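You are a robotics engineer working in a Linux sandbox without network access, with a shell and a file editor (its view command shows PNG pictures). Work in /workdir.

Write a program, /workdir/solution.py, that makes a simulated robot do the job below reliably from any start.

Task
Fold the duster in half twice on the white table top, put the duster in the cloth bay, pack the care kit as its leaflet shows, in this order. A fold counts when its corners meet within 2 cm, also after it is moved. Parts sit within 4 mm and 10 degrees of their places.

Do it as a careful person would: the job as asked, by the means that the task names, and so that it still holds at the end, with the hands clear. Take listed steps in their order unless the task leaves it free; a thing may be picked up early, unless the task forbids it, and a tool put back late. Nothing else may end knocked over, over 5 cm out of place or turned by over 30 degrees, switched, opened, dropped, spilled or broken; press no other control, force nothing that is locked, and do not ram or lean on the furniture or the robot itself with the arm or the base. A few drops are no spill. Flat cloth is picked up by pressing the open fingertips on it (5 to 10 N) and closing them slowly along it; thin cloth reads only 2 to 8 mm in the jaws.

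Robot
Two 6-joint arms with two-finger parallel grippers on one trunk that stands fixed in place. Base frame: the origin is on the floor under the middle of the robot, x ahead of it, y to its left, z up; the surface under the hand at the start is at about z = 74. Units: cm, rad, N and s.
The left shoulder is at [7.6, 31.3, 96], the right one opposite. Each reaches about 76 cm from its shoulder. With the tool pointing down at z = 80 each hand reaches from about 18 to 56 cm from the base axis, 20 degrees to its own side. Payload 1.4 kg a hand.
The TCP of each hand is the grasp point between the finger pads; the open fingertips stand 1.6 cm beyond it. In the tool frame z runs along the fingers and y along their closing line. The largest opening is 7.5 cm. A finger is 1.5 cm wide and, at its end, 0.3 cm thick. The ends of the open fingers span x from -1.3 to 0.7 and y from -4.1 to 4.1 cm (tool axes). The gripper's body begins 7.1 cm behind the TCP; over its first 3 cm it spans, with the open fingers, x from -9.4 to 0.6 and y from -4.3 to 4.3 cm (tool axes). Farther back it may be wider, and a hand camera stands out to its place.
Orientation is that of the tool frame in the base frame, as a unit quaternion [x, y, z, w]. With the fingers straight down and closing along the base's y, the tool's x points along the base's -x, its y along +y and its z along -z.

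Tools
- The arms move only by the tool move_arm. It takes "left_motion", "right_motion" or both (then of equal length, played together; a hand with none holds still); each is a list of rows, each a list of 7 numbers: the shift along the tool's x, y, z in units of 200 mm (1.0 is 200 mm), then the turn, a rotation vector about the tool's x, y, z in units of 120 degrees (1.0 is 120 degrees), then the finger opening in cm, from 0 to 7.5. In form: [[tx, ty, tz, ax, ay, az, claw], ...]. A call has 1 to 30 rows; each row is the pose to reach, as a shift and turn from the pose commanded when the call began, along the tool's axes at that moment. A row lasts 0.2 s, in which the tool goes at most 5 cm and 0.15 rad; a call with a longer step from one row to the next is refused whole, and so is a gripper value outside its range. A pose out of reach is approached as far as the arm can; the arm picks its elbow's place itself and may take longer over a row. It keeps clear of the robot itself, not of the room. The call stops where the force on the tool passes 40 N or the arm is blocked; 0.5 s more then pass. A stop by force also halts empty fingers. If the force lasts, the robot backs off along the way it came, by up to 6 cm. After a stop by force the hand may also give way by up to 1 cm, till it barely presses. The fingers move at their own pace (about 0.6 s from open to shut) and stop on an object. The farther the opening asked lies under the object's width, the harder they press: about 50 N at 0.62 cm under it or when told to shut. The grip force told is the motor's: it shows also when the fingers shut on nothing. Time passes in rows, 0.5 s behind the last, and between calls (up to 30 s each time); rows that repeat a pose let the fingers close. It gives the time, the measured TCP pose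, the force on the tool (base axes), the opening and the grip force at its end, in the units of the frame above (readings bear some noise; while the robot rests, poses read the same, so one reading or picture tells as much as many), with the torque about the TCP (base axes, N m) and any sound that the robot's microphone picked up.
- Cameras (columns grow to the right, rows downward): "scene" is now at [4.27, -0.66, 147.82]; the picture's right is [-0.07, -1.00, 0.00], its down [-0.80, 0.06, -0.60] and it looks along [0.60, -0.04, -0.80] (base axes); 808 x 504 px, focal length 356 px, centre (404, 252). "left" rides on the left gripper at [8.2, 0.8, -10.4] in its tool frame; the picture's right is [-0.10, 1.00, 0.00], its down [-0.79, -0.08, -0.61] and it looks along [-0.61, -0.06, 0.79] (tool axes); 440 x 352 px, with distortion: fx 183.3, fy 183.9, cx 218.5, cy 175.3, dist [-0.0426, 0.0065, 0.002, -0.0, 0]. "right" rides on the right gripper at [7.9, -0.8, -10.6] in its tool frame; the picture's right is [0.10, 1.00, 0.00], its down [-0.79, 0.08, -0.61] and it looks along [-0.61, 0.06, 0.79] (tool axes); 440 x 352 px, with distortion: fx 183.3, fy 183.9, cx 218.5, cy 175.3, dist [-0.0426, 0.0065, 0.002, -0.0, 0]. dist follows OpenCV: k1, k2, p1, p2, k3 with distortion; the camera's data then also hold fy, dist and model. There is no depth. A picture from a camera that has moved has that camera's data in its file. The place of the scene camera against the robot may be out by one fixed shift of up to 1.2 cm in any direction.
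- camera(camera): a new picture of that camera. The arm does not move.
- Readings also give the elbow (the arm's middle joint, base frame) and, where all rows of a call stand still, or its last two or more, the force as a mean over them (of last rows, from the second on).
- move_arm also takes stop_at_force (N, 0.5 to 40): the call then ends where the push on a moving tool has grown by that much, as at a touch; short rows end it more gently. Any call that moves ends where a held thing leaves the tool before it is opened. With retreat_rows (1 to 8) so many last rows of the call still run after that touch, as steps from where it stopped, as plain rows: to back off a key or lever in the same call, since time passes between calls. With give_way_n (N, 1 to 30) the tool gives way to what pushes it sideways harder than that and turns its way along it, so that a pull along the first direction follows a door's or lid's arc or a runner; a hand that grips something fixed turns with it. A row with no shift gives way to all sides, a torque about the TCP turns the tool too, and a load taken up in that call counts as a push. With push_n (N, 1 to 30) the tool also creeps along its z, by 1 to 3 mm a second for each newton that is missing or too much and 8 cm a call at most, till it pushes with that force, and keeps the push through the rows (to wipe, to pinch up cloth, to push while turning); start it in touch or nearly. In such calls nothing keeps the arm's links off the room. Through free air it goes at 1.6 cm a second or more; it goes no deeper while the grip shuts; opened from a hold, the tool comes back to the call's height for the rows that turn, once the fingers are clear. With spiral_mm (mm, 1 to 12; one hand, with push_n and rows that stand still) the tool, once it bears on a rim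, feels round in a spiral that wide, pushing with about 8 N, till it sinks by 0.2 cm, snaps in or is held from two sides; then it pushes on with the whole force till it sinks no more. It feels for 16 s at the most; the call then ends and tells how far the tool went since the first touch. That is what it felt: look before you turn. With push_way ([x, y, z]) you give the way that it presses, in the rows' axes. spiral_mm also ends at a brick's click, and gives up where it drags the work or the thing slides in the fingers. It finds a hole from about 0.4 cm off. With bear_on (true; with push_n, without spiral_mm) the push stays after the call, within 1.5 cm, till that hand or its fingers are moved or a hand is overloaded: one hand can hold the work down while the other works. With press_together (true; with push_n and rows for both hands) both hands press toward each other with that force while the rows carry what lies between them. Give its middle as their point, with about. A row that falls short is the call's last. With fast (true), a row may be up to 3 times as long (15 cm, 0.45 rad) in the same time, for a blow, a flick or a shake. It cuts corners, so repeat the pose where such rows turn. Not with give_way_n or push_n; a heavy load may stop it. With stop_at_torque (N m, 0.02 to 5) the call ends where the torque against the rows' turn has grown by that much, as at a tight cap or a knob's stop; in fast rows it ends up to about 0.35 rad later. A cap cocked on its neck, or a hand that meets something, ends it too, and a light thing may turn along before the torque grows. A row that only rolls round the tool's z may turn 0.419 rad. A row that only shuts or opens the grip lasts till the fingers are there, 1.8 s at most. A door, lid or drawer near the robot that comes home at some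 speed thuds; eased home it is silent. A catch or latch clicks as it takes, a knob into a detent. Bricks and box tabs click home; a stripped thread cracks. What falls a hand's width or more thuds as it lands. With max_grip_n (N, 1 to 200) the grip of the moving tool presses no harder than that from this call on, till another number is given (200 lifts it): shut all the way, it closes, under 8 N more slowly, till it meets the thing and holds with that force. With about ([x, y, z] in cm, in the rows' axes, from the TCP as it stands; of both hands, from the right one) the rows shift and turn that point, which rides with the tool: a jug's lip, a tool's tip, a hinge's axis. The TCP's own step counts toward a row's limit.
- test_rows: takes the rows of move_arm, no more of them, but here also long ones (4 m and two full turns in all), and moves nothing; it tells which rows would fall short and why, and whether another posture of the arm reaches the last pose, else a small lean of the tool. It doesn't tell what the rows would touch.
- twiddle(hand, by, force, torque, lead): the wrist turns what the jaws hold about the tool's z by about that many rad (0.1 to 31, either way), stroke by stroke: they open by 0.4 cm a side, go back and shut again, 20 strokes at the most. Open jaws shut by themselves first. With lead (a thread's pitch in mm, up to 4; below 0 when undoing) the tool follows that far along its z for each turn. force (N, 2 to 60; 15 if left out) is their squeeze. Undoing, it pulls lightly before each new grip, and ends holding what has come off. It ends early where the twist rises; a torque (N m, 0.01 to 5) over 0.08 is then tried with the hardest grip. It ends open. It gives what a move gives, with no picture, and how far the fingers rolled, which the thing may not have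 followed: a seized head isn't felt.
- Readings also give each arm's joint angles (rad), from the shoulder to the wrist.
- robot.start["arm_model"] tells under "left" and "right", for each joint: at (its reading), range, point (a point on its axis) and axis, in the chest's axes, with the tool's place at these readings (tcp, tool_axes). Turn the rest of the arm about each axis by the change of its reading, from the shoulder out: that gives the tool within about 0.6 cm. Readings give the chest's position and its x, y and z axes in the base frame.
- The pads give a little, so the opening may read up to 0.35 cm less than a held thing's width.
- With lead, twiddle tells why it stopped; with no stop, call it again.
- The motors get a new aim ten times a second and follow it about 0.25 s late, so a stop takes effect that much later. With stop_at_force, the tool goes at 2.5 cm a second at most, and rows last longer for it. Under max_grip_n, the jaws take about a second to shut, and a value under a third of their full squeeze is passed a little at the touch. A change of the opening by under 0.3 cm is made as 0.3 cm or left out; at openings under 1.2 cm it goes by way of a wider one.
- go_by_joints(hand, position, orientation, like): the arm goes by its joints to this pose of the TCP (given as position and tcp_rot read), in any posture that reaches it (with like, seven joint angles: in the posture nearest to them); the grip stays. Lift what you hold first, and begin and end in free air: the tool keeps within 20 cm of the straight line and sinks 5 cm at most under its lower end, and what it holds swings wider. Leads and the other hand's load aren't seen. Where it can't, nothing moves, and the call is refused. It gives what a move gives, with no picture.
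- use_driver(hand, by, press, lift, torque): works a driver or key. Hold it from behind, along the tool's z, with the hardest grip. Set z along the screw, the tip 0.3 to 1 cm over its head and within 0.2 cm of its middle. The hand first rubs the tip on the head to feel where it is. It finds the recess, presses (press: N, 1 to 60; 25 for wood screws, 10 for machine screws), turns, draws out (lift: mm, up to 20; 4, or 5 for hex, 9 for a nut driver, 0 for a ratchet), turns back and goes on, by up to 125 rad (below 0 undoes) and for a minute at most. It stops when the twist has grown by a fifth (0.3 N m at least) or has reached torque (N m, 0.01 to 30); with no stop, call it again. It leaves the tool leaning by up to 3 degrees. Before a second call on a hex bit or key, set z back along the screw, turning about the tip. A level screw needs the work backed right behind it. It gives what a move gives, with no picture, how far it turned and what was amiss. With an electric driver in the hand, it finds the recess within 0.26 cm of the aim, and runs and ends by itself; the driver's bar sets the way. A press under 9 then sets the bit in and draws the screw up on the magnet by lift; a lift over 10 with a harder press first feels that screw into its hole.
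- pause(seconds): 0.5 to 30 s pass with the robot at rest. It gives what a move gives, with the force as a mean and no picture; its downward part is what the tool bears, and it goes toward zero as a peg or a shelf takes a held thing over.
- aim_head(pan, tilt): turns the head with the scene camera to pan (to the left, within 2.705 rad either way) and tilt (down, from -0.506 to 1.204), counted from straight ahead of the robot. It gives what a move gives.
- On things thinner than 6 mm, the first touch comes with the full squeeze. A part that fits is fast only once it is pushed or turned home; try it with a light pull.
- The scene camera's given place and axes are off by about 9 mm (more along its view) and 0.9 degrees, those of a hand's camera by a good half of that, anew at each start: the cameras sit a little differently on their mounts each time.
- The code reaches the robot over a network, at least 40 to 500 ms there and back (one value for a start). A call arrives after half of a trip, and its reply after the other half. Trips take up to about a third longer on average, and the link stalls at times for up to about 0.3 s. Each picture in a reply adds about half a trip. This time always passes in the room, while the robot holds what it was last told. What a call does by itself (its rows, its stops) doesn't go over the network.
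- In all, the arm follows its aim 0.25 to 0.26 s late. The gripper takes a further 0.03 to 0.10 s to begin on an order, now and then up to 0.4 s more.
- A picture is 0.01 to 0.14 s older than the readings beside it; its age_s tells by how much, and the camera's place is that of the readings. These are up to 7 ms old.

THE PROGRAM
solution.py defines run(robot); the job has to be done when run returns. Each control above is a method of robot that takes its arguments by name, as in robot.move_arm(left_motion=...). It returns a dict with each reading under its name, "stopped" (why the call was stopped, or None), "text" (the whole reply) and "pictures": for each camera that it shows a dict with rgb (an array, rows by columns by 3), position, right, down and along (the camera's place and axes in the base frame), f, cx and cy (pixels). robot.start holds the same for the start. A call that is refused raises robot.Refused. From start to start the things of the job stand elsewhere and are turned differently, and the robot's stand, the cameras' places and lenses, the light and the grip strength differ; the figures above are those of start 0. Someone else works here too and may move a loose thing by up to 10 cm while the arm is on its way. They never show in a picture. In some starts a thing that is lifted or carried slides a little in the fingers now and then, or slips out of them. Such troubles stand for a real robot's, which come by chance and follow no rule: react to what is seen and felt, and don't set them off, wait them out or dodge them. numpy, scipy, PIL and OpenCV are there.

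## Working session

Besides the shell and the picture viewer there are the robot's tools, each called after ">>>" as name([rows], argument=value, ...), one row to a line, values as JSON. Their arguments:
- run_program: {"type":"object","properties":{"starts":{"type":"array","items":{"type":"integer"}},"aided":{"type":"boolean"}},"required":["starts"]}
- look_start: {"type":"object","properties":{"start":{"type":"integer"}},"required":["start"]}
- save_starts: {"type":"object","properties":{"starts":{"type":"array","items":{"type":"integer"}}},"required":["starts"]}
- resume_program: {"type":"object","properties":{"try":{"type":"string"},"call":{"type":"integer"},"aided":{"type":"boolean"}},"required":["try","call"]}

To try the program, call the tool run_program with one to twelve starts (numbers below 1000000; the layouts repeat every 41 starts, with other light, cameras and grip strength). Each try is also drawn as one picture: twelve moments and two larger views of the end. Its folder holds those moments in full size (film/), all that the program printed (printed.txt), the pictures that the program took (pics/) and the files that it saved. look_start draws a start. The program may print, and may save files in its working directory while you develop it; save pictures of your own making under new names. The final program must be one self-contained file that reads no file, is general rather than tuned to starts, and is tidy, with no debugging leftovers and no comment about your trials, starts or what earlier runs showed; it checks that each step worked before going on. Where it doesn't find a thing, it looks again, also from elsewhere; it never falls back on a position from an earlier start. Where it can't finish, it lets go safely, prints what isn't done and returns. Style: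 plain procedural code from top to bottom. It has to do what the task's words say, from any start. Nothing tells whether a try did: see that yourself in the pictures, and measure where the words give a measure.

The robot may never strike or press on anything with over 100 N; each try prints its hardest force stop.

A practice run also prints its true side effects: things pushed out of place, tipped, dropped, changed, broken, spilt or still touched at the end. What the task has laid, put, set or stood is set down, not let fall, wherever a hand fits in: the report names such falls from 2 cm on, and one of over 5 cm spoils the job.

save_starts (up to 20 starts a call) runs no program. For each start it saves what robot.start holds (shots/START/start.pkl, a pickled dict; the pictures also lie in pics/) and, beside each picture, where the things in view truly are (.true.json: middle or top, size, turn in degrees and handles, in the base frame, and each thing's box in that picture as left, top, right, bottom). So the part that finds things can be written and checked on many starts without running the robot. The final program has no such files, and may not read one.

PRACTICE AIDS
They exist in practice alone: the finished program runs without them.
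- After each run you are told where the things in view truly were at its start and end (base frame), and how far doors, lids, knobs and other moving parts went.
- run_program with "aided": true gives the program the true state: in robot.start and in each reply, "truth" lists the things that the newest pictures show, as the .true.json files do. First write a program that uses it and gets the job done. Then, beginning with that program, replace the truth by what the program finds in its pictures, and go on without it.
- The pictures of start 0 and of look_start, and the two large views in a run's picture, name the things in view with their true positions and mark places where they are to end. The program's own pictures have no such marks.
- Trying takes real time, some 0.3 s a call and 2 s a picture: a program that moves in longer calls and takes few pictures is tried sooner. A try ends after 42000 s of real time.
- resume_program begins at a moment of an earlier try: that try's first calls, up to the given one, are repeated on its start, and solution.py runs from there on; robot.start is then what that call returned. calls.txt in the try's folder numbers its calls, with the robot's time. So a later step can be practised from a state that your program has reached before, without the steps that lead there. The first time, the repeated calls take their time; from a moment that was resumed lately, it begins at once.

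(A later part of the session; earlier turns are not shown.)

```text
-rw-r--r-- 1 agent agent  1572 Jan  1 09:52 dbg0.py
-rw-r--r-- 1 agent agent  1835 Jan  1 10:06 dbg1.py
-rw-r--r-- 1 agent agent  2353 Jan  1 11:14 dbg2.py
-rw-r--r-- 1 agent agent  4526 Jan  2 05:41 dbg3.py
-rw-r--r-- 1 agent agent  2440 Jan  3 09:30 dbg4.py
-rw-r--r-- 1 agent agent   403 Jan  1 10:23 dz.py
-rw-r--r-- 1 agent agent  1808 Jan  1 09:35 e1.py
-rw-r--r-- 1 agent agent   737 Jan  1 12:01 e10.py
-rw-r--r-- 1 agent agent  1110 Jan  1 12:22 e11.py
-rw-r--r-- 1 agent agent   753 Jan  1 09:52 e2.py
-rw-r--r-- 1 agent agent   400 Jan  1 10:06 e3.py
-rw-r--r-- 1 agent agent   488 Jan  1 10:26 e4.py
-rw-r--r-- 1 agent agent  1550 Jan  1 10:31 e5.py
-rw-r--r-- 1 agent agent  1147 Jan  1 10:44 e6.py
-rw-r--r-- 1 agent agent  1967 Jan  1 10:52 e7.py
-rw-r--r-- 1 agent agent   891 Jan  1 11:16 e8.py
-rw-r--r-- 1 agent agent   967 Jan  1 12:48 e9.py
-rw-r--r-- 1 agent agent 42032 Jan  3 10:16 e_cloth.py
-rw-r--r-- 1 agent agent 15022 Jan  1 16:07 e_cloth_old.py
-rw-r--r-- 1 agent agent 45107 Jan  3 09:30 e_cloth_v10.py
-rw-r--r-- 1 agent agent 41860 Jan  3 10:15 e_cloth_v11.py
-rw-r--r-- 1 agent agent 26093 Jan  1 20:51 e_cloth_v2.py
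-rw-r--r-- 1 agent agent 21894 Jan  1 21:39 e_cloth_v3.py
-rw-r--r-- 1 agent agent 32207 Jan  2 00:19 e_cloth_v4.py
-rw-r--r-- 1 agent agent 38626 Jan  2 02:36 e_cloth_v5.py
-rw-r--r-- 1 agent agent 41064 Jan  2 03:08 e_cloth_v6.py
-rw-r--r-- 1 agent agent 41093 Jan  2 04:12 e_cloth_v7.py
-rw-r--r-- 1 agent agent 41924 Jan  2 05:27 e_cloth_v8.py
-rw-r--r-- 1 agent agent 44356 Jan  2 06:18 e_cloth_v9.py
-rw-r--r-- 1 agent agent   498 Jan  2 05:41 ed.py
-rw-r--r-- 1 agent agent  2101 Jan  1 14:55 f1.py
-rw-r--r-- 1 agent agent  2053 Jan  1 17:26 f2.py
-rw-r--r-- 1 agent agent   342 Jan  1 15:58 g0.py
-rw-r--r-- 1 agent agent  1327 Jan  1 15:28 g1.py
-rw-r--r-- 1 agent agent   926 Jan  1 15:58 g2.py
-rw-r--r-- 1 agent agent  1044 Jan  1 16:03 g3.py
-rw-r--r-- 1 agent agent   271 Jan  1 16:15 g4.py
-rw-r--r-- 1 agent agent  2882 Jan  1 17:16 g5.py
-rw-r--r-- 1 agent agent  8194 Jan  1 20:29 h0.py
-rw-r--r-- 1 agent agent   535 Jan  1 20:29 h1.py
-rw-r--r-- 1 agent agent   363 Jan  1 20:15 h2.py
-rw-r--r-- 1 agent agent   217 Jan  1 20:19 h3.py
-rw-r--r-- 1 agent agent   152 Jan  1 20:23 h4.py
-rw-r--r-- 1 agent agent  3009 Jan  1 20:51 i0.py
-rw-r--r-- 1 agent agent   800 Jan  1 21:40 j0.py
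-rw-r--r-- 1 agent agent    96 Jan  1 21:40 j1.py
-rw-r--r-- 1 agent agent  2787 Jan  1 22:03 j2.py
-rw-r--r-- 1 agent agent   800 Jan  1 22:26 j3.py
-rw-r--r-- 1 agent agent   375 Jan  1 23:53 j4.py
-rw-r--r-- 1 agent agent   848 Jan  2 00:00 j5.py
-rw-r--r-- 1 agent agent  2237 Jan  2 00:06 j6.py
-rw-r--r-- 1 agent agent  1686 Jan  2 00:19 j7.py
-rw-r--r-- 1 agent agent    81 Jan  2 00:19 j8.py
-rw-r--r-- 1 agent agent  2669 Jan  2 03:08 j9.py
-rw-r--r-- 1 agent agent  1469 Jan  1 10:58 k1.py
-rw-r--r-- 1 agent agent  1153 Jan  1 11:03 k10.py
-rw-r--r-- 1 agent agent  1709 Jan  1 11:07 k11.py
-rw-r--r-- 1 agent agent  1483 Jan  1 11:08 k12.py
-rw-r--r-- 1 agent agent  3834 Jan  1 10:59 k2.py
-rw-r--r-- 1 agent agent  1034 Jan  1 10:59 k3.py
-rw-r--r-- 1 agent agent   812 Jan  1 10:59 k4.py
-rw-r--r-- 1 agent agent  1806 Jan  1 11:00 k5.py
-rw-r--r-- 1 agent agent  2001 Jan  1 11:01 k6.py
-rw-r--r-- 1 agent agent  2256 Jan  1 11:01 k7.py
-rw-r--r-- 1 agent agent  1886 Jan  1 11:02 k8.py
-rw-r--r-- 1 agent agent  3130 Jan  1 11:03 k9.py
-rw-r--r-- 1 agent agent   464 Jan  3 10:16 l0.py
-rw-r--r-- 1 agent agent  1695 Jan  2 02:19 l1.py
-rwxr-xr-x 1 agent agent   286 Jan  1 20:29 last.sh
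-rwxr-xr-x 1 agent agent   223 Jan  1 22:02 lg.sh
-rw-r--r-- 1 agent agent  2341 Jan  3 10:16 m0.py
-rw-r--r-- 1 agent agent   363 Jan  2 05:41 m1.py
-rw-r--r-- 1 agent agent   566 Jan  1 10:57 m16.py
-rw-r--r-- 1 agent agent   838 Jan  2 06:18 m2.py
-rw-r--r-- 1 agent agent   670 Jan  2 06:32 m3.py
-rwxr-xr-x 1 agent agent   273 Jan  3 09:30 mk.sh
-rw-r--r-- 1 agent agent   758 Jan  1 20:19 mm.py
-rw-r--r-- 1 agent agent  2754 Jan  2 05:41 mock.py
-rw-r--r-- 1 agent agent   879 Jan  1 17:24 multi.py
-rw-r--r-- 1 agent agent  4321 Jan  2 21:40 n1.py
-rw-r--r-- 1 agent agent  1637 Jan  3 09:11 n10.py
-rw-r--r-- 1 agent agent  2527 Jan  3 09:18 n11.py
-rw-r--r-- 1 agent agent  3924 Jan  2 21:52 n2.py
-rw-r--r-- 1 agent agent  2399 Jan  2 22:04 n3.py
-rw-r--r-- 1 agent agent  2794 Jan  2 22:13 n4.py
-rw-r--r-- 1 agent agent  4199 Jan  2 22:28 n5.py
-rw-r--r-- 1 agent agent  2817 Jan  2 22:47 n6.py
-rw-r--r-- 1 agent agent  3052 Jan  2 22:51 n7.py
-rw-r--r-- 1 agent agent  1942 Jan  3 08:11 n8.py
-rw-r--r-- 1 agent agent  1569 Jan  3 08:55 n9.py
-rw-r--r-- 1 agent agent   980 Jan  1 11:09 p1.py
-rw-r--r-- 1 agent agent   691 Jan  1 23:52 p10.py
-rw-r--r-- 1 agent agent  1100 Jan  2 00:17 p11.py
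-rw-r--r-- 1 agent agent  1073 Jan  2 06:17 p12.py
-rw-r--r-- 1 agent agent  2766 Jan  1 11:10 p2.py
-rw-r--r-- 1 agent agent  1231 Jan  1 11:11 p3.py
-rw-r--r-- 1 agent agent   739 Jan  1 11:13 p4.py
-rw-r--r-- 1 agent agent   819 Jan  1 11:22 p5.py
-rw-r--r-- 1 agent agent  1261 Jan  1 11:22 p6.py
-rw-r--r-- 1 agent agent  1467 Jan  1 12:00 p7.py
-rw-r--r-- 1 agent agent   757 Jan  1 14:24 p8.py
-rw-r--r-- 1 agent agent   653 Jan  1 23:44 p9.py
-rw-r--r-- 1 agent agent  1387 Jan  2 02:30 q0.py
-rw-r--r-- 1 agent agent   777 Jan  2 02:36 q1.py
-rw-r--r-- 1 agent agent  1098 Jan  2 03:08 q2.py
-rwxr-xr-x 1 agent agent   322 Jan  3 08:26 r.sh
-rw-r--r-- 1 agent agent  1380 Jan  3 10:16 s2.py
-rw-r--r-- 1 agent agent  1358 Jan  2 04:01 s3.py
-rw-r--r-- 1 agent agent  1158 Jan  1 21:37 sel.py
-rw-r--r-- 1 agent agent  1020 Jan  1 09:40 show.py
-rw-r--r-- 1 agent agent  1027 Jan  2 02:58 st.py
-rwxr-xr-x 1 agent agent   343 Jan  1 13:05 sum.sh
-rw-r--r-- 1 agent agent   716 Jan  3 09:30 t10.py
-rw-r--r-- 1 agent agent   751 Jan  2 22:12 t11.py
-rw-r--r-- 1 agent agent   594 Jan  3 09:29 t12.py
-rw-r--r-- 1 agent agent  1094 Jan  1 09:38 t2.py
-rw-r--r-- 1 agent agent  3752 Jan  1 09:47 t3.py
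-rw-r--r-- 1 agent agent  1876 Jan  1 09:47 t4.py
-rw-r--r-- 1 agent agent  1053 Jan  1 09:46 t5.py
-rw-r--r-- 1 agent agent  2437 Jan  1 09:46 t6.py
-rw-r--r-- 1 agent agent  1232 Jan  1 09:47 t7.py
-rw-r--r-- 1 agent agent  1311 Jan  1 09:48 t8.py
-rw-r--r-- 1 agent agent   722 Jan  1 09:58 t9.py
-rw-r--r-- 1 agent agent   264 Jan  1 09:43 t_ik.py
-rw-r--r-- 1 agent agent  1291 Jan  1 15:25 tops.py
-rw-r--r-- 1 agent agent  2127 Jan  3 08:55 u0.py
-rw-r--r-- 1 agent agent  1638 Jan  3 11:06 v1.py
-rw-r--r-- 1 agent agent  1696 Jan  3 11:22 v2.py
-rw-r--r-- 1 agent agent  1715 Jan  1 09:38 vis0.py
-rw-r--r-- 1 agent agent   904 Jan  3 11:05 z3.py
-rw-r--r-- 1 agent agent   662 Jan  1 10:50 zoom.py
-rw-r--r-- 1 agent agent   809 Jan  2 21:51 zz.py
   399 a_core.py
   155 b_cal.py
   304 c_see.py
   668 d_parts.py
   789 e_cloth.py
  2315 total


# ---------------------------------------------------------------- seeing the duster

CLOTH = 28.8
CLOTH_Z = TABLE_Z + 0.15
SPACING = 0.25


def cloth_mask(view, pale=False):
    """Which pixels show the orange duster. Seen at a flat angle it is pale; against the caddy's card it must not be."""
    view = leaving_out(view, [placed(PARTS[name]["edges"][0], pose) for name, pose in S["parts"].items()])
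    caddy = np.vstack([placed(CADDY["edges"][0] * [1, 1, up], S["caddy"]) for up in (0, 1)])
    off_caddy = leaving_out(view, [caddy])["free"] > 0
    red, yellow, _ = np.moveaxis(cv2.GaussianBlur(view["tones"], (0, 0), 0.6), -1, 0)
    core = (red > 0.26) & (red < 0.72) & (yellow > np.where(off_caddy, 0.3 if pale else 0.52, 0.6))
    core = cv2.dilate(cv2.morphologyEx(np.uint8(core), cv2.MORPH_OPEN, np.ones((2, 2))), np.ones((5, 5)))
    return core * (red + yellow > np.where(off_caddy, 0.45 if pale else 0.55, 0.9)) * view["free"]


def cloth_outline(view, middle, reach, z=CLOTH_Z):
    """The duster's outline on the level z within reach of middle, anticlockwise in even steps; or None."""
    steps = np.arange(-reach, reach, 0.125)
    places = np.stack(np.broadcast_arrays(middle[0] + steps, middle[1] + steps[:, None], z), -1)
    on_table = (np.abs(places[..., :2] - S["table"]) < TABLE_HALF + 2).all(-1)
    covered = sample(np.float32(cloth_mask(view)), project(view, places), 0) * on_table
    contours = cv2.findContours(np.uint8(cv2.GaussianBlur(covered, (0, 0), 1.0) > 0.45), cv2.RETR_EXTERNAL,
                                cv2.CHAIN_APPROX_NONE)[0]
    largest = max(contours, key=cv2.contourArea, default=None)
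    if largest is None or cv2.contourArea(largest) < 12 * 64:
        return None
    points = places[largest[:, 0, 1], largest[:, 0, 0], :2]
    points = points if cv2.contourArea(largest, oriented=True) > 0 else points[::-1]
    points = sum(np.roll(points, shift, 0) for shift in (-1, 0, 1)) / 3
    way = np.append(0, np.cumsum(np.linalg.norm(np.diff(points, axis=0), axis=1)))
    return np.stack([np.interp(np.arange(0, way[-1], SPACING), way, column) for column in points.T], 1)


def area_of(outline):
    return cv2.contourArea(np.float32(outline))


def see_cloth(tag=""):
    """The duster's outline from the head; if it does not show there, from the hands that are free."""
    view = look("scene")
    outline = cloth_outline(view, S["zone"] + [14, 0], 45)
    top(tag, view, outline)  # DEV
    for hand in SIDE:
        if outline is None and not any(map(has_cloth, SIDE)):
            views = overviews(at(S["zone"] + [8, 20 * SIDE[hand]], TABLE_Z), hand)
            outlines = [cloth_outline(view, S["zone"] + [14, 0], 45) for view in views]
            outline = max((one for one in outlines if one is not None), key=area_of, default=None)
    if outline is None:
        raise Failed("the duster is not to be found")
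    return outline


def line_of(points):
    """The line through these points: a point on it, its direction, and their mean distance from it."""
    _, sizes, axes = np.linalg.svd(points - points.mean(0), full_matrices=False)
    return points.mean(0), axes[0] * np.sign(axes[0] @ (points[-1] - points[0])), sizes[1] / math.sqrt(len(points))


def leg_of(outline, corner, way, first, last):
    """The outline between two distances from a corner, anticlockwise (way 1) or clockwise."""
    return outline[(corner["index"] + int(way) * np.arange(round(first / SPACING), round(last / SPACING))) % len(outline)]


def corner_at(outline, index, first, last):
    """The corner at this point of the outline, judged by its legs between two distances from there: its tip, the way
    into the cloth, and a flaw below 1 if it is square. Legs that begin farther off pass over a dog-ear."""
    corner = {"index": index, "tip": outline[index], "legs": last}
    (a, along_a, rough_a), (b, along_b, rough_b) = (line_of(leg_of(outline, corner, way, first, last)) for way in (1, -1))
    angle = wrap(angle_of(along_b) - angle_of(along_a))
    corner["inward"] = heading(angle_of(along_a) + angle % (2 * math.pi) / 2)
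    if not 0.6 < angle < 2.5:
        return dict(corner, flaw=9.0)
    crossing = a + along_a * np.linalg.solve(np.column_stack([along_a, -along_b]), b - a)[0]
    blunt = max(0.0, norm(crossing - corner["tip"]) - first + 0.55)
    flaw = norm([(angle - math.pi / 2) / 0.5, max(rough_a, rough_b) / 0.25, blunt / 0.9, 0.6 * (first > 1)])
    return dict(corner, tip=corner["tip"] + (crossing - corner["tip"]) * (flaw < 1) * (1.0 if first > 1 else 0.5), flaw=flaw)


def corners_of(outline):
    """The corners at all points where the outline sticks out."""
    ahead, behind = np.roll(outline, -8, 0) - outline, outline - np.roll(outline, 8, 0)
    bend = np.arctan2(behind[:, 0] * ahead[:, 1] - behind[:, 1] * ahead[:, 0], (ahead * behind).sum(1))
    sharpest = np.max([np.roll(bend, shift) for shift in range(-7, 8)], 0)
    return [min(corner_at(outline, i, 0.75, 4.75), corner_at(outline, i, 2.75, 7.0), key=lambda corner: corner["flaw"])
            for i in np.nonzero((bend == sharpest) & (bend > 0.6))[0]]


def corner_in(view, corner, reach, z=CLOTH_Z):
    """Fits a right angle to the duster in a close picture, within reach of this corner. Gives it, or None."""
    legs = corner.get("legs", 4.75)
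    steps = np.arange(-reach - legs - 1.5, reach + legs + 1.5, 0.1)
    pixels = project(view, np.stack(np.broadcast_arrays(corner["tip"][0] + steps, corner["tip"][1] + steps[:, None], z), -1))
    free = sample(view["free"], pixels, 0)
    inside = cv2.GaussianBlur((2 * sample(np.float32(cloth_mask(view, True)), pixels, 0) - 1) * free, (0, 0), 2.0)
    shifts, best = grid((-reach, -reach), (reach, reach), 0.1), (0.55, None)
    lengths, depths = np.repeat(np.linspace(0.18, 0.95, 13) * legs, 6), np.tile(np.linspace(-0.75, 0.75, 6), 13)
    for turn in np.linspace(-8, 8, 13) / legs ** 2:
        a, b = (heading(angle_of(corner["inward"]) + turn + side * math.pi / 4) for side in (1, -1))
        probes = np.vstack([np.outer(lengths, a) + np.outer(depths, b), np.outer(lengths, b) + np.outer(depths, a)])
        scores = (sample(inside, (shifts[:, None] + probes - steps[0]) / 0.1) * np.tile(np.sign(depths), 2)).mean(1)
        scores -= 0.02 * np.linalg.norm(shifts, axis=1) + 0.05 * abs(turn)
        if scores.max() > best[0]:
            shift = shifts[scores.argmax()]
            blunt = sample(inside, (shift + np.array([[0.45, 0.45], [0.8, 0.4], [0.4, 0.8]]) @ [a, b] - steps[0]) / 0.1).mean() < 0
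            best = (scores.max(), dict(corner, tip=corner["tip"] + shift, inward=unit(a + b), blunt=blunt))
    found = best[1] or corner  # DEV
    keep(view, view["name"] + "_corner", [at(found["tip"] + 3 * k * heading(angle_of(found["inward"]) + s * math.pi / 4), z) for k in (0, 1) for s in (1, -1)])  # DEV
    print("corner", view["name"], "%.2f" % best[0], corner["tip"], found["tip"] - corner["tip"], "%.2f" % wrap(angle_of(found["inward"]) - angle_of(corner["inward"])), near_corner(found["tip"]), "BLUNT" * int(found.get("blunt", 0)))  # DEV
    return best[1]


def rectangle_of(outline):
    """The rectangle round an outline: its middle, its long side's heading (ahead or to the right), length and width."""
    middle, sizes, angle = cv2.minAreaRect(np.float32(outline))
    angle = wrap(math.radians(angle + 90 * (sizes[1] > sizes[0])) + math.pi / 4, math.pi) - math.pi / 4
< truncated lines 275-660 >
...     turn_out(near, far, holds, way != SIDE[near])
            return True
    return False


def end_hold(hand, outline, end, other):
    """The plan for pinching a point that sticks out, facing the other hand."""
    sides = [next((point for point in leg_of(outline, end, way, 0, 20) if norm(point - end["tip"]) > 8), end["tip"])
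             for way in (1, -1)]
    inward = unit(np.mean(sides, 0) - end["tip"] + end["inward"] + unit(other - end["tip"]))
    spot = end["tip"] + OFF_TIP * inward
    return hold_at(hand, spot, [angle_of(inward + weight * unit(other - spot)) for weight in (0.8, 2, 9)],
                   pitch_for(norm(other - spot)))


def by_ends(outline, left, right):
    """Takes two points that stick out and lays the duster out between them."""
    holds = {hand: end_hold(hand, outline, end, other["tip"] + OFF_TIP * other["inward"])
             for hand, end, other in (("left", left, right), ("right", right, left))}
    if not fit_together(holds):
        return False
    top("ends", pts=[hold["spot"] for hold in holds.values()], outline=outline); print("ENDS")  # DEV
    take_up(holds)
    lay_out(max(norm(between_hands()) - 1, 15.0))
    return True


def by_point(outline, edge, inward):
    """One hand takes the top layer near the border and draws the duster across the zone. The other one takes the
    corner that trails, and both lay it out."""
    for hand in sorted(SIDE, key=lambda hand: norm(edge - BASE[hand][:2]) + 15 * SIDE[hand] * inward[1]):
        hold = hold_at(hand, edge + (OFF_TIP - 1) * inward, angle_of(inward) + np.array([0, 0.5, -0.5, math.pi, 1, -1]), 0.1)
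        if hold:
            break
    else:
        return False
    top("trail", pts=[hold["spot"]], outline=outline); print("TRAIL")  # DEV
    take_up({hand: hold}, 4.6)
    carry_cloth({hand: trailing_way(hand)}, 3.5)
    other, held = other_hand(hand), tip_of(hand)[:2]
    outline = see_cloth("tail")
    tail = max(corners_of(outline), key=lambda end: norm(end["tip"] - held), default=None)
    hold = tail and norm(tail["tip"] - held) > 20 and end_hold(other, outline, tail, held)
    if hold and gap(hand) < 0.45:
        take_up({other: hold})
        lay_out(max(norm(between_hands()) - 1, 15.0))
    else:
        let_go(hand)
        S["trailing"] = tail["tip"] if tail else S["zone"]
    return True


def ways_to_spread(outline):
    """What the duster might be taken by: (merit, the step, its arguments)."""
    corners, middle, is_open, found = corners_of(outline), outline.mean(0), openness(outline) > 0.33, []
    for first in corners:
        from_tail, flaw = norm(first["tip"] - S["trailing"]), min(first["flaw"], 1.5)
        found.append((8 + 25 * (not is_open) + 0.5 * norm(first["tip"] - middle) - 0.2 * from_tail - 2 * flaw, by_point,
                      (first["tip"], unit(first["inward"] + unit(middle - first["tip"])))))
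        for way in (1, -1):
            rough = line_of(leg_of(outline, first, way, 1, 21))[2]
            if flaw < 1 and rough < 0.55 and is_open:
                found.append((39 - 8 * flaw - 0.3 * from_tail - 10 * rough, by_corner, (first, way)))
        for second in corners:
            between, along = first["tip"] - second["tip"], (second["index"] - first["index"]) % len(outline) * SPACING
            length, flaws = norm(between), (flaw, min(second["flaw"], 1.5))
            if unit(between)[1] > 0.5 and length > 22:
                found.append((min(length, 28) - 4 * sum(flaws) - 0.3 * (first["tip"] + second["tip"] - 2 * middle)[0],
                              by_ends, (first, second)))
                if max(flaws) < 1.1 and 24.5 < length < CLOTH + 1.2 and 21 < along < length + 1.5 and openness(outline) > 0.45:
                    merit = 65 if length > CLOTH - 1.2 else 40
                    found.append((merit - sum(flaws), by_edge, ({"left": first, "right": second},)))
    for k in range(0, len(outline), 16):
        found.append((0.0, by_point, (outline[k - 4], left_of(unit(outline[k] - outline[k - 8])))))
    return found


def spread_more(outline, chance):
    """Makes the most promising step towards a duster that hangs by one hem; chance varies the choice."""
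    def rank(way):
        return chance * S["dice"].normal() - way[0] + 15 * (way[1] is not by_corner and way[1].__name__ == S["last step"])

    for _, step, arguments in sorted(ways_to_spread(outline), key=rank):
        if step(outline, *arguments):
            S["last step"] = step.__name__
            return
    raise Failed("the duster lies out of reach")


# ---------------------------------------------------------------- folding

# How far short of the far end, and how high, the hands pass as they lay half of the duster down and turn back over it.
FOLDING = [(1, HANGS - 0.9), (5, 23), (10.5, 20), (15, 17.3), (18.3, 14.5), (16, 11), (13, 9.2), (9.5, 6.3, 0.3 * TRAIL)]
# The same for the hand that rolls one end of the strip over to the other, holding it this far from the crease.
ROLLING, CREASE_INSET = [(23.4, 4.7, 0), (17.4, 6.2, 0), (11.4, 6.2, 0), (6.4, 4.7, 0.1)], 1.7


def end_corners(end, outward, width):
    """By hand, the corners of an end of this width as they should be."""
    along = left_of(outward) * np.sign(outward[0])
    return {hand: {"tip": end + side * width / 2 * along, "inward": unit(-outward - side * along), "legs": 7.0}
            for hand, side in SIDE.items()}


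def slip_off(way, *hands):
    """Lets go of what was laid down going this way: the upper fingers open, then the lower ones slide out."""
    start, frames = {hand: S["aim"][hand] for hand in hands}, []
    steps = [(opening, 0, 0) for opening in (0.7, 1.4, 2.0, 2.0)] + [(2.0, ahead, 0) for ahead in np.arange(0.7, 5.0, 0.7)]
    for opening, ahead, up in steps + [(2.0, 5.3, 1.0), (2.0, 5.3, 3.5)]:
        frames.append({})
        for hand, (p, R) in start.items():
            tip = placed(TIP, (p, R)) + R[:, 1] * np.sign(R[:2, 1] @ -way) * opening / 2 + at(way * ahead, up)
            frames[-1][hand] = (*holding(hand, tip[:2], tip[2] - S["felt table"][hand], R), opening)
    play(frames)


def lay_on(end, ahead, span, height):
    """Lays the end that the hands hold on the far end."""
    carry_cloth(facing(end, ahead, span, [(HELD + 3.5, height + 2.3, TRAIL), (HELD + 0.8, height + 0.5, TRAIL)]
                       + [(HELD, height, TRAIL)] * 2), 1.2)
    for hand in SIDE: watch(hand, "down"); print(S["pose"][hand][1][:, 2], "tip-end", ((tip_of(hand)[:2] - end) @ np.array([ahead, left_of(ahead)]).T), span / 2)  # DEV
    slip_off(ahead, *SIDE)


def first_fold(span):
    """With a hem in the hands: hangs the duster, lays its lower half down towards the robot and the hem on its far
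    end. Tells whether that end came to lie flat; if not, the hands still hold the duster."""
    end = np.array([max(43.0, S["zone"][0] + 14.5), max(0.5, S["zone"][1])])
    carry_cloth(abreast(hanging_stations(end[0] + 8 - S["zone"][0]), span))
    carry_cloth(facing(end, heading(0), span, [(-8, HANGS + 2)] + [(-8, HANGS + 0.8)] * 4 + FOLDING), 1.5)
    far = {hand: corner_in(look(hand), corner, 4.0) for hand, corner in end_corners(end, heading(0), CLOTH).items()}
    between = all(far.values()) and far["left"]["tip"] - far["right"]["tip"]
    print("FAR", between, norm(between), tr())  # DEV
    if abs(norm(between) - CLOTH - 0.15) > 1.2:
        return False
    end, ahead = (far["left"]["tip"] + far["right"]["tip"]) / 2, -left_of(unit(between))
    lay_on(end, ahead, span, 1.1)
    S["folds"] = 1
    samples1(end, ahead)  # DEV
    return True


def unfold(outline):
    """Takes the top layer of a first fold that has gone wrong and lays the duster out again."""
    middle, angle, length, width = rectangle_of(outline)
    ahead = heading(angle + math.pi / 2)
    holds = edge_holds(end_corners(middle + ahead * width / 2, ahead, length), True, -1)
    print("UNFOLD")  # DEV
    if fit_together(holds):
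        take_up(holds)
        lay_out(CLOTH - 4.8, HANGS - 1)


def rolling(end, along, stations):
    """The left hand's way that rolls the strip up along its crease to end, through stations: how far short of that
    end, how high, and how much the fingers trail."""
    across = -left_of(along)
    return [holding("left", end - short * along + (CREASE_INSET + 0.2) * across, height,
                    rot(at(-across * trail, 0)) @ tool(angle_of(across), 0.15), across) for short, height, trail in stations]


def second_fold(outline):
    """Folds the strip into a square. The left hand takes its right end at the crease, where both layers hang together,
    and rolls it over in a low arc, so that the loose corners trail and only fall at the end."""
    middle, angle, length, width = rectangle_of(outline)
    along = heading(angle) * np.sign(math.sin(angle))
    corner = {"tip": middle - along * length / 2 + left_of(along) * width / 2, "inward": unit(along - left_of(along))}
    hold = corner_hold("left", corner, 1, 0.15, CREASE_INSET, (SHALLOW - OUTSIDE) / 2)
    if hold is None:
        raise LostHold
    corner = take_up({"left": hold}, SHALLOW + OUTSIDE, layers=2)["left"]["corner"]
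    samples2("got", middle + left_of(along) * width / 2, along)  # DEV
    end = corner["tip"] + along * CLOTH
    carry_cloth({"left": rolling(end, along, ROLLING)}, 1.2)
    samples2("arc")  # DEV
    far = corner_in(look("left"), {"tip": end, "inward": unit(-along - left_of(along))}, 3.5, CLOTH_Z + 0.3)
    end = far["tip"] if far else end
    things = obstacles(("duster",))
    trail = next((trail for trail in (0.65, 0.55, 0.45)
                  if clearance(placed(hand_points(5), rolling(end, along, [(-1, 1, trail)])[0]), things) > 0.5), 0.3)
    carry_cloth({"left": rolling(end, along, [(2.4, 2.6, 0.3), (0.3, 1.1, trail), (0.3, 1.1, trail)])}, 1.2)
    samples2("down"); print("   trail", trail, "tip-end", (tip_of("left")[:2] - end) @ np.array([along, -left_of(along)]).T)  # DEV
    p, R = S["aim"]["left"]
    play([{"left": (p + at(along * 0.2, 0.25) * opening, R, opening)} for opening in (0.7, 1.4, 2.2, 3.0, 4.0, 5.0, 5.0)])
    travel({"left": [raised(S["aim"]["left"], 4.0)]}, 2.0)
    S["folds"], S["open corner"] = 2, angle_of(along) - math.pi / 4
    samples2("released")  # DEV


# ---------------------------------------------------------------- putting the duster in the bay

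def diagonal_of(outline):
    """The middle of the folded duster, and the way from there to its open corner."""
    middle, angle, length, width = rectangle_of(outline)
    S["open corner"] += wrap(angle + math.pi / 4 - S["open corner"], math.pi / 2)
    out = heading(S["open corner"])
    return middle, out * (width + length) / math.sqrt(8)


def stow(outline):
    """Scoops up the corner where both creases meet, which holds all layers alike, and tows the duster into the bay."""
    middle, diagonal = diagonal_of(outline)
    inward, depth = unit(diagonal), 5.0
    hold = hold_at("right", middle - diagonal + inward * (depth - OUTSIDE) / 2,
                   angle_of(inward) - math.pi / 2 + np.array([0, 0.2, -0.2, 0.4]), 0.1,
                   {"tip": middle - diagonal, "inward": inward})
    if hold is None:
        raise LostHold
    pose = take_up({"right": hold}, depth + OUTSIDE, 8, 4)["right"]["pose"]
    watch("right", "got"); print("GOT", layers(heading(S["open corner"] - math.pi / 4)))  # DEV
    here, bay = tip_of("right")[:2], placed(np.array([BAY_X, 0, 0]), S["caddy"])[:2]
    way = heading(angle_of(S["caddy"][1][:, 0]) - 0.87)
    swing = wrap(angle_of(way) - angle_of(-diagonal))
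    approach = np.maximum(bay - 25 * way, [28, -math.inf])
    stations = [(here - 2 * unit(diagonal), 3, 0), (0.6 * here + 0.4 * approach, 3, 0.6), (approach, 3.5, 1)]
    stations += [(bay + way * gone, height, 1) for gone, height in ((-19, 6), (-14, 7), (-9, 6.5), (-1.5, 5.2))]
    carry_cloth({"right": [holding("right", spot, height, rot([0, 0, swing * share]) @ pose[1])
                           for spot, height, share in stations]}, 1.5)
    watch("right", "wall"); print("WALL", layers(heading(angle_of(-way) - math.pi / 4)))  # DEV
    carry_cloth({"right": [holding("right", bay + way * gone, height, rot([0, 0, swing]) @ pose[1])
                           for gone, height in ((2, 3.2), (5.5, 1.6))]}, 1.2)
    R = S["aim"]["right"][1]
    play([{"right": (*holding("right", bay + way * (5.5 + opening / 2), 1.6, R), opening)} for opening in (0.6, 1.2, 1.8, 2.4, 3.0, 3.0)])
    travel({"right": [(S["aim"]["right"][0] - R[:, 2] * 5, R), raised(S["aim"]["right"], 8.0)]}, 2.0)
    S["folds"], S["open corner"] = 3, angle_of(-way)


def corner_view(hand, outline):
    """A close picture of the folded duster's open corner, from outside and above."""
    middle, diagonal = diagonal_of(outline)
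    spot = middle + diagonal - 2.5 * unit(diagonal)
    S["grip"][hand] = OPEN
    yaw = bearing(hand, spot) + np.clip(wrap(angle_of(-diagonal) - bearing(hand, spot)), -1.85, 1.85)
    go_over(hand, holding(hand, spot, 3.0 + 4 * level_at(spot), tool(yaw, 0.0)))
    return look(hand)


def is_strip(outline):
    _, _, length, width = rectangle_of(outline)
    print("is_strip", width, length, area_of(outline) / (width * length))  # DEV
    return 13.9 < width < 15.7 and 28 < length < 31.5 and area_of(outline) > 0.9 * width * length


def is_square(outline):
    _, _, length, width = rectangle_of(outline)
    print("is_square", width, length, area_of(outline) / (width * length))  # DEV
    return 13.5 < width and length < 16.3 and area_of(outline) > 0.84 * width * length


def is_in_bay(outline):
    return np.abs(in_caddy_frame(outline) - [BAY_X, 0]).max() < BAY_HALF + 0.6


# ---------------------------------------------------------------- the cloth's place

def choose_zone():
    """The middle of the near end of the patch of table on which the duster is spread."""
    x, y = S["table"]
    S["zone"] = np.array([max(25.0, x - 33), max(y + 1.5, -1.5)])
    S["felt table"] = {hand: TABLE_Z for hand in SIDE}


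def in_zone(spots, extra=0.0):
    x, y = (spots - S["zone"]).T
    return (x < 40 + extra) & (y < 26 + extra)


def note_duster(outline):
    (x, y), sizes, angle = cv2.minAreaRect(np.float32(outline))
    S["duster"] = ((np.array([x, y, TABLE_Z]), rot([0, 0, math.radians(angle)])), np.append(sizes, 4.4) / 2, False)


def clear_zone():
    """Stands the parts that are in the duster's way farther to the left."""
    for _ in range(16):
        check_parts()
        extra = {name: 5.0 if name == "bottle" else PARTS[name]["size"][0] / 2 - 1 for name in S["parts"]}
        names = [name for name, pose in S["parts"].items() if in_zone(pose[0][:2], extra[name])]
        names.sort(key=lambda name: (name != "bottle", norm(S["parts"][name][0][:2] - BASE["left"][:2])))
        if not any(shift_part("left", name, S["zone"] + [8, 40], lambda spots: ~in_zone(spots, extra[name] + 1.5))
                   for name in names):
            print("zone left with", names)  # DEV
            break
        park("left")
```

```bash
cd /workdir/dev; cat m0.py l0.py mk.sh; cat dbg4.py
```

```text
def cycles(limit, most=9, upto=3):
    t0, chance, done = S['last']['time'], 0.0, 0
    S.setdefault('trailing', S['zone']); S.setdefault('last step', ''); S.setdefault('folds', 0); S.setdefault('felt table', {hand: TABLE_Z for hand in SIDE})
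    S.setdefault('variant', int(abs(S['table'][0]) * 100)); S['sample'] = True
    losses = 0
    while S['last']['time'] < t0 + limit and done < most:
        try:
            withdraw()
            outline = see_cloth('loop')
            pickle.dump((outline, tr(), gauge()), open('o%03d.pkl' % _N[0], 'wb'))
            note_duster(outline)
            folds = S['folds'] if losses < 4 else 0
            middle, angle, length, width = rectangle_of(outline)
            if folds == 3:
                print('INBAY', is_in_bay(outline), is_square(outline))
                sample_view(corner_view('right', outline), 'bay', heading(S['open corner'] - math.pi / 4)); park('right')
                S['folds'], done = 0, done + 1
                S['trailing'] = sum(diagonal_of(outline))
            elif folds == 2 and is_square(outline):
                mark('packet%d' % _N[0])
                good = max(dists()) <= 2.15; print('PACKET', max(dists()))
                packet_views(outline)
                if good: stow(outline)
                else: S['folds'] = -2
            elif folds == 1 and is_strip(outline) and sorted(dists())[1] <= 1.8:
                print('HALF', strip_err(heading(angle + math.pi / 2))); mark('half%d' % _N[0])
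                second_fold(outline)
            elif folds == 1 and abs(angle) > 1.1 and length > 27 and width < 18:
                print('REJECTED', 1, dists()); S['folds'] = 0
                unfold(outline)
            else:
                if S['folds']:
                    print('REJECTED', S['folds'], dists()); chance = 0.0
                    S['trailing'] = sum(diagonal_of(outline)) if abs(S['folds']) == 2 else middle + left_of(heading(angle)) * width / 2 - heading(angle) * length / 2
                S['folds'] = 0
                chance += 0.5
                spread_more(outline, chance + 4 * losses)
            losses = 0
        except LostHold:
            import traceback
            print('LOST', gap('left'), gap('right'), [f.name for f in traceback.extract_tb(__import__('sys').exc_info()[2])][1:]); lay_aside(); losses += 1

def run(robot):
    begin(robot)
    survey_things(calibrate())
    choose_zone(); park('left', 'right'); print('zone', S['zone'], S['table'])
    globals()['INSET'] = (5.0, 3.8, 6.2)[variant() % 3]; print('INSET', INSET)
    S['dice'] = np.random.default_rng(0)
    try:
        note_duster(see_cloth('start'))
        bring_pockets_in_reach(); park('left', 'right')
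        clear_zone()
        cycles(750, 1)
    except Failed as e:
        print('FAILED', e)
#!/bin/bash
cd /workdir/dev; cat a_core.py b_cal.py c_see.py d_parts.py e_cloth.py dbg2.py dbg3.py dbg4.py "$@" > ../solution.py; python3 -m pyflakes ../solution.py 2>/dev/null | grep -v redefinition | head; python3 -c "import ast;ast.parse(open('../solution.py').read())"

def uvz(p):
    O, U = S['frame']
    q = np.atleast_2d(p) - at(O, 74)
    return np.stack([q[:, :2] @ U, q[:, :2] @ -left_of(U), q[:, 2]], 1).round(1).tolist()

def state(tag):
    if not tr(): return
    C = np.array(tr()[0])[S['layers']] + at(gauge(), 0)
    print(tag, uvz(C), 'L', uvz(tip_of('left')), gap('left'), 'max', max(dists()))

def set_layers(U):
    C = np.array(tr()[0]); o = np.argsort(C[:, :2] @ U); far, near = list(o[2:]), list(o[:2])
    mate = {f: next((n for n in near if (n - f) % 2), near[0]) for f in far}
    far.sort(key=lambda f: C[f, 2] + C[mate[f], 2])
    S['layers'] = [far[0], far[1], mate[far[1]], mate[far[0]]]

def samples2(tag, O=None, U=None):
    keep(look('left'), 'f2' + tag)
    if O is not None:
        S['frame'] = (O, U); set_layers(U)
    state(tag.upper())
    O, U = S['frame']; V = -left_of(U)
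    if tag == 'released' and tr() and max(dists()) > 5 and np.array(tr()[0])[S['layers'][3], 2] > 75.2:
        R = tool(angle_of(-U), -0.15)
        S['grip']['left'] = OPEN
        travel({'left': [holding('left', O + u * U + 8.5 * V, z, R) for u, z in ((12, 7), (-1, 7), (-1, 2.8))]}, 3)
        travel({'left': [holding('left', O + u * U + 8.5 * V, z, R) for u, z in ((3, 2.2), (9, 2.0))]}, 1.0)
        keep(look('left'), 'f2sweep'); state('SWEEP')
        travel({'left': [holding('left', O + u * U + 8.5 * V, z, R) for u, z in ((15, 2.0), (16, 5))]}, 1.0)
        keep(look('left'), 'f2swept'); state('SWEPT')

def packet_views(outline):
    middle, diagonal = diagonal_of(outline)
    U = heading(S['open corner'] + math.pi / 4); V = -left_of(U); S['far'] = (middle, diagonal, outline)
    S['grip']['left'] = OPEN
    for k, (tag, u, v, z, yaw, pitch) in enumerate((('pktop', 3, 0, 6.5, 0, 0.15), ('pklow', 3.5, 1, 2.8, 0, 0.45), ('pkcorner', 5.4, 5.4, 3, -0.785, 0.15))):
        pose = holding('left', middle + u * U + v * V, z, tool(angle_of(-U) + yaw, pitch))
        if clearance(placed(hand_points(OPEN), pose), obstacles(('duster',))) > 0.5:
            travel({'left': [pose]}) if k else go_over('left', pose)
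            sample_view(look('left'), tag, U)
    withdraw(['left'])

def samples1(end, ahead):
    S.pop('layers', None); S['ahead'] = ahead; S['far'] = (end, ahead)
    S['grip'].update(left=OPEN, right=OPEN)
    travel(facing(end, ahead, 25, [(2, 4.0)] * 2))
    for hand in SIDE: sample_view(look(hand), 'one' + hand, ahead)
    print('FOLDED', strip_err(ahead))
```

```bash
cd /workdir/dev; sed -n 118,330p e_cloth.py
```

```text
    """The rectangle round an outline: its middle, its long side's heading (ahead or to the right), length and width."""
    middle, sizes, angle = cv2.minAreaRect(np.float32(outline))
    angle = wrap(math.radians(angle + 90 * (sizes[1] > sizes[0])) + math.pi / 4, math.pi) - math.pi / 4
    return np.array(middle), angle, max(sizes), min(sizes)


def openness(outline):
    return area_of(outline) / CLOTH ** 2


# ---------------------------------------------------------------- holding the duster

# A scoop has one fingertip on the table this far outside an edge, and the other on the cloth this far inside it:
# deep to take the edge doubled, or shallow to take it flat.
OUTSIDE, DEEP, SHALLOW = 1.2, 4.0, 2.4
# A pinch leaves a crease, which would curl a corner. So the hands hold an edge this far in from its corners,
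# and a point that sticks out this far from its tip.
INSET, OFF_TIP = 5.0, 6.5
# Held by a hem, the duster hangs this long. One layer reads less than TWO_LAYERS between the fingers.
HANGS, TWO_LAYERS = 25.8, 0.26
# Laying an end down, the fingers trail by this angle and stop this far short of its place.
TRAIL, HELD = 0.65, 2.6
# The hands keep an edge taut by drawing this much apart.
TAUT = 0.6


class LostHold(Exception):
    """The duster is not in the fingers as it should be."""


def has_cloth(hand):
    return S["grip"][hand] < 0.5 and gap(hand) > max(0.07, S["grip"][hand] + 0.03)


def tip_of(hand):
    return placed(TIP, S["pose"][hand])


def between_hands():
    return (tip_of("left") - tip_of("right"))[:2]


def holding(hand, spot, height, R, towards=None):
    """The pose with the fingertips at this height over spot, leaning outwards as far as the reach needs."""
    tip = at(spot, S["felt table"][hand] + height)
    axis = at(left_of(heading(bearing(hand, spot)) if towards is None else towards), 0)
    for lean in np.arange(0, 1.2, 0.025):
        leant = rot(-lean * axis) @ R
        if margin(hand, tip - leant @ TIP, leant, slice(1, 4)) > 0.1:
            break
    return tip - leant @ TIP, leant


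def pitch_for(span):
    """How far two hands that face each other lean apart, with their fingertips this far from each other."""
    return max(0.22, 1.12 - 0.045 * span)


def facing(end, ahead, span, stations):
    """The ways of both hands, facing each other across a line that runs ahead to end, through stations: how far
    short of that end, how high, and how much the fingers trail."""
    along = left_of(ahead)
    return {hand: [holding(hand, end + side * span / 2 * along - short * ahead, height,
                           rot(at(along * sum(trail), 0)) @ tool(angle_of(-side * along), pitch_for(span)), ahead)
                   for short, height, *trail in stations] for hand, side in SIDE.items()}


def abreast(stations, span):
    """The same over the zone, through stations (how far from its near end, how high)."""
    return facing(S["zone"], heading(0), span, [(-x, height) for x, height in stations])


def in_caddy_frame(spots):
    return (spots - S["caddy"][0][:2]) @ S["caddy"][1][:2, :2]


def level_at(spot):
    """How high over the table the duster rests at this spot."""
    x, y = in_caddy_frame(spot)
    if abs(x) > CADDY_HALF[0] or abs(y) > CADDY_HALF[1]:
        return 0.0
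    return FLOOR_Z if x > BAY_X - BAY_HALF else FOAM_Z


def cloth_obstacles():
    """What a hand has to keep off when it reaches for the duster, which may lie on the caddy or in its bay."""
    things = obstacles(("duster", "caddy", "bay"))
    pieces = [(-11, 0, 6.35, 11, FOAM_Z - 0.6)] + [(BAY_X + 10.8 * x, 10.8 * y, 0.5 + 10.5 * abs(y), 0.5 + 10.5 * abs(x), RIM_Z)
                                                   for x, y in ((1, 0), (-1, 0), (0, 1), (0, -1))]
    for k, (x, y, half_x, half_y, height) in enumerate(pieces):
        things[k] = (chain(S["caddy"], (np.array([x, y, 0]), np.eye(3))), np.array([half_x, half_y, height]), False)
    return things


def pinching(hand, spot, yaws, pitch):
    """The first pose with both fingertips on spot, closing across one of yaws and clear of everything; or None."""
    things = cloth_obstacles()
    for yaw in yaws:
        for lean in sorted(pitch + np.arange(-0.7, 0.6, 0.1), key=lambda lean: abs(lean - pitch - 0.01)):
            R = tool(yaw, lean)
            pose = (at(spot, TABLE_Z + level_at(spot) + 0.7 * abs(math.sin(lean))) - R @ TIP, R)
            if -0.55 < lean < 0.75 and min(margin(hand, *raised(pose, up)) for up in (0, 5)) > 0.08 and \
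                    clearance(placed(hand_points(5.5), raised(pose, 0.3)), things) > 0.6 and has_room(hand, pose):
                return pose
    return None


def hold_at(hand, spot, yaws, pitch, corner=None):
    """A plan for a pinch, or None if the hand cannot get there. The hand's camera will aim it by the corner."""
    pose = pinching(hand, spot, yaws, pitch)
    return pose and {"pose": pose, "spot": spot, "yaws": np.array(yaws), "pitch": pitch, "corner": corner}


def corner_hold(hand, corner, way, pitch, inset, inside):
    """The plan for pinching the edge that leaves a corner anticlockwise (way 1) or clockwise: inset along that edge,
    and with the fingers' middle this far inside it."""
    along, inward = (heading(angle_of(corner["inward"]) + turn * way) for turn in (-math.pi / 4, math.pi / 4))
    spot = corner["tip"] + along * inset + inward * inside
    return hold_at(hand, spot, angle_of(along) + np.array([0, 0.25, -0.25]), pitch, corner)


def inside_for(top_only):
    """How far inside an edge the fingers close: both on the cloth they take its top layer, else they scoop it up."""
    return 3.1 if top_only else (DEEP - OUTSIDE) / 2


def fit_together(holds):
    """Whether both hands can take their holds, and the poses a little higher, without meeting each other."""
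    if not all(holds.values()):
        return False
    poses = {hand: holds[hand]["pose"] for hand in SIDE}
    clouds = [placed(hand_points(5.5), pose) for pose in poses.values()]
    nearer = 0.5 * unit(poses["right"][0] - poses["left"][0]) - [0, 1.2, 0]
    ways = {hand: [(poses[hand][0] + nearer * side * inward + UP * up, poses[hand][1])
                   for inward, up in ((-6, 14), (1, 14), (1, 9), (1, 5), (1, 0.5))] for hand, side in SIDE.items()}
    return cKDTree(clouds[0]).query(clouds[1])[0].min() > 2.5 and accepted(ways)


def approach(goals):
    """Takes the empty hands over everything to these poses; one after the other if they meet on the way."""
    ways = {hand: way_over(hand, goal) for hand, goal in goals.items()}
    if not travel({hand: way[:1] * (max(map(len, ways.values())) - len(way)) + way for hand, way in ways.items()}):
        withdraw([hand for hand in SIDE if not has_cloth(hand)])
        if not all(go_over(hand, goal) for hand, goal in sorted(goals.items(), key=lambda pair: -pair[1][0][0])):
            raise LostHold


def press(frames, force, **options):
    """Runs the rows with the fingertips pressed on what lies under them."""
    down = np.mean([R.T @ -UP for _, R, _ in frames[0].values()], 0)
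    return play(frames, push_n=force, push_way=[float(v) for v in unit(down)], **options)


def give_of(hand, pose):
    """How far a pressed arm gives: outwards, and along its fingers."""
    return 0.018 * (pose[0] - BASE[hand])[:2] + 1.3 * pose[1][:2, 2]


def bear_evenly(poses, opening, force):
    """Presses the open fingertips down at these poses and rolls the hands till both tips bear alike."""
    shifts = {hand: -give_of(hand, pose) for hand, pose in poses.items()}
    turns = {hand: at(0.025 * left_of(heading(bearing(hand, p))), 0) for hand, (p, R) in poses.items()}
    gains, levers = {hand: 0.02 for hand in poses}, {hand: 0.0 for hand in poses}
    for rows in (7, 3, 3, 3, 3, 3):
        press([{hand: (S["aim"][hand][0] + at(shifts[hand] * share, -0.04 * (k + 1)),
                       rot(turns[hand] * share) @ S["aim"][hand][1], opening) for hand in poses}
               for k, share in enumerate(np.linspace(0, 1, rows) if rows > 3 else np.ones(rows))], force)
        bearing_well = []
        for hand, pose in poses.items():
            axis = unit(np.cross(pose[1][:, 1], UP))
            twist, load = axis @ S["last"][hand + "_wrist_torque"], S["last"][hand + "_ft_force"][2]
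            lever = np.clip(100 * twist / max(load, 3.0) / (opening / 2), -1, 1)
            gains[hand] *= 0.55 if lever * levers[hand] < -0.1 else 1.0
            shifts[hand], turns[hand] = 0.5 * (placed(TIP, pose) - tip_of(hand))[:2], gains[hand] * lever * axis
            levers[hand] = lever
            bearing_well.append(abs(lever) < 0.45 and load > 0.7 * force)
            print("   bear", hand, "%.2f" % lever, load, -2 * shifts[hand])  # DEV
        if all(bearing_well):
            break
    for hand, pose in poses.items():
        S["felt table"][hand] = TABLE_Z + np.clip((tip_of(hand) - placed(TIP, pose))[2] - 0.1, -0.7, 0.7)


def pinch(holds, opening, force):
    """Pinches up the cloth as planned and lifts it a little."""
    poses = {hand: hold["pose"] for hand, hold in holds.items()}
    if not play(rows_through([{hand: (*raised(pose, up), opening) for hand, pose in poses.items()} for up in (3.0, 1.2, 0.8)], 3.0)):
        raise LostHold
    behind = {hand: np.clip(S["aim"][hand][0] - S["pose"][hand][0], -0.8, 0.8) for hand in poses}
    play([{hand: (p + behind[hand] * [1, 1, 0.5] + UP * 0.5, R, opening) for hand, (p, R) in poses.items()}] * 2)
    bear_evenly(poses, opening, force)
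    down = {hand: tip_of(hand) - placed(TIP, pose) for hand, pose in poses.items()}  # DEV
    for _ in range(3):
        opening = min(opening, max(map(gap, poses)))
        openings = [opening, *np.arange(opening - 0.4, 0.5, -0.4), 0.0, 0.0]
        if press([{hand: (*raised(S["aim"][hand], -0.04 * (k + 1)), now) for hand in poses}
                  for k, now in enumerate(openings)], force):
            break
    S["grip"].update({hand: 0.0 for hand in poses})
    print("   shut", [(gap(hand), S["last"][hand + "_gripper_force"]) for hand in poses])  # DEV
    got = {hand: tip_of(hand) - placed(TIP, pose) for hand, pose in poses.items()}  # DEV
    play(rows_through([{hand: (*raised(S["aim"][hand], 4.0), 0.0) for hand in poses}] * 2, 2.0))
    resync(*poses)
    for hand in poses: print("   pinch", hand, placed(TIP, poses[hand])[:2], "down", down[hand], "got", got[hand], "gap", gap(hand), S["last"][hand + "_gripper_force"], near_corner(tip_of(hand)[:2]))  # DEV


def aimed(hand, hold, layers):
    """The same plan after a look with the hand's camera; None if the duster is no longer there, or its corner is
    not found where several layers are to be taken."""
    view, corner, spot = look(hand), hold["corner"], hold["spot"]
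    z = CLOTH_Z + 0.1 * (layers - 1) + level_at(spot)
    seen = corner and corner_in(view, corner, 2.5, z)
    if seen is None:
```

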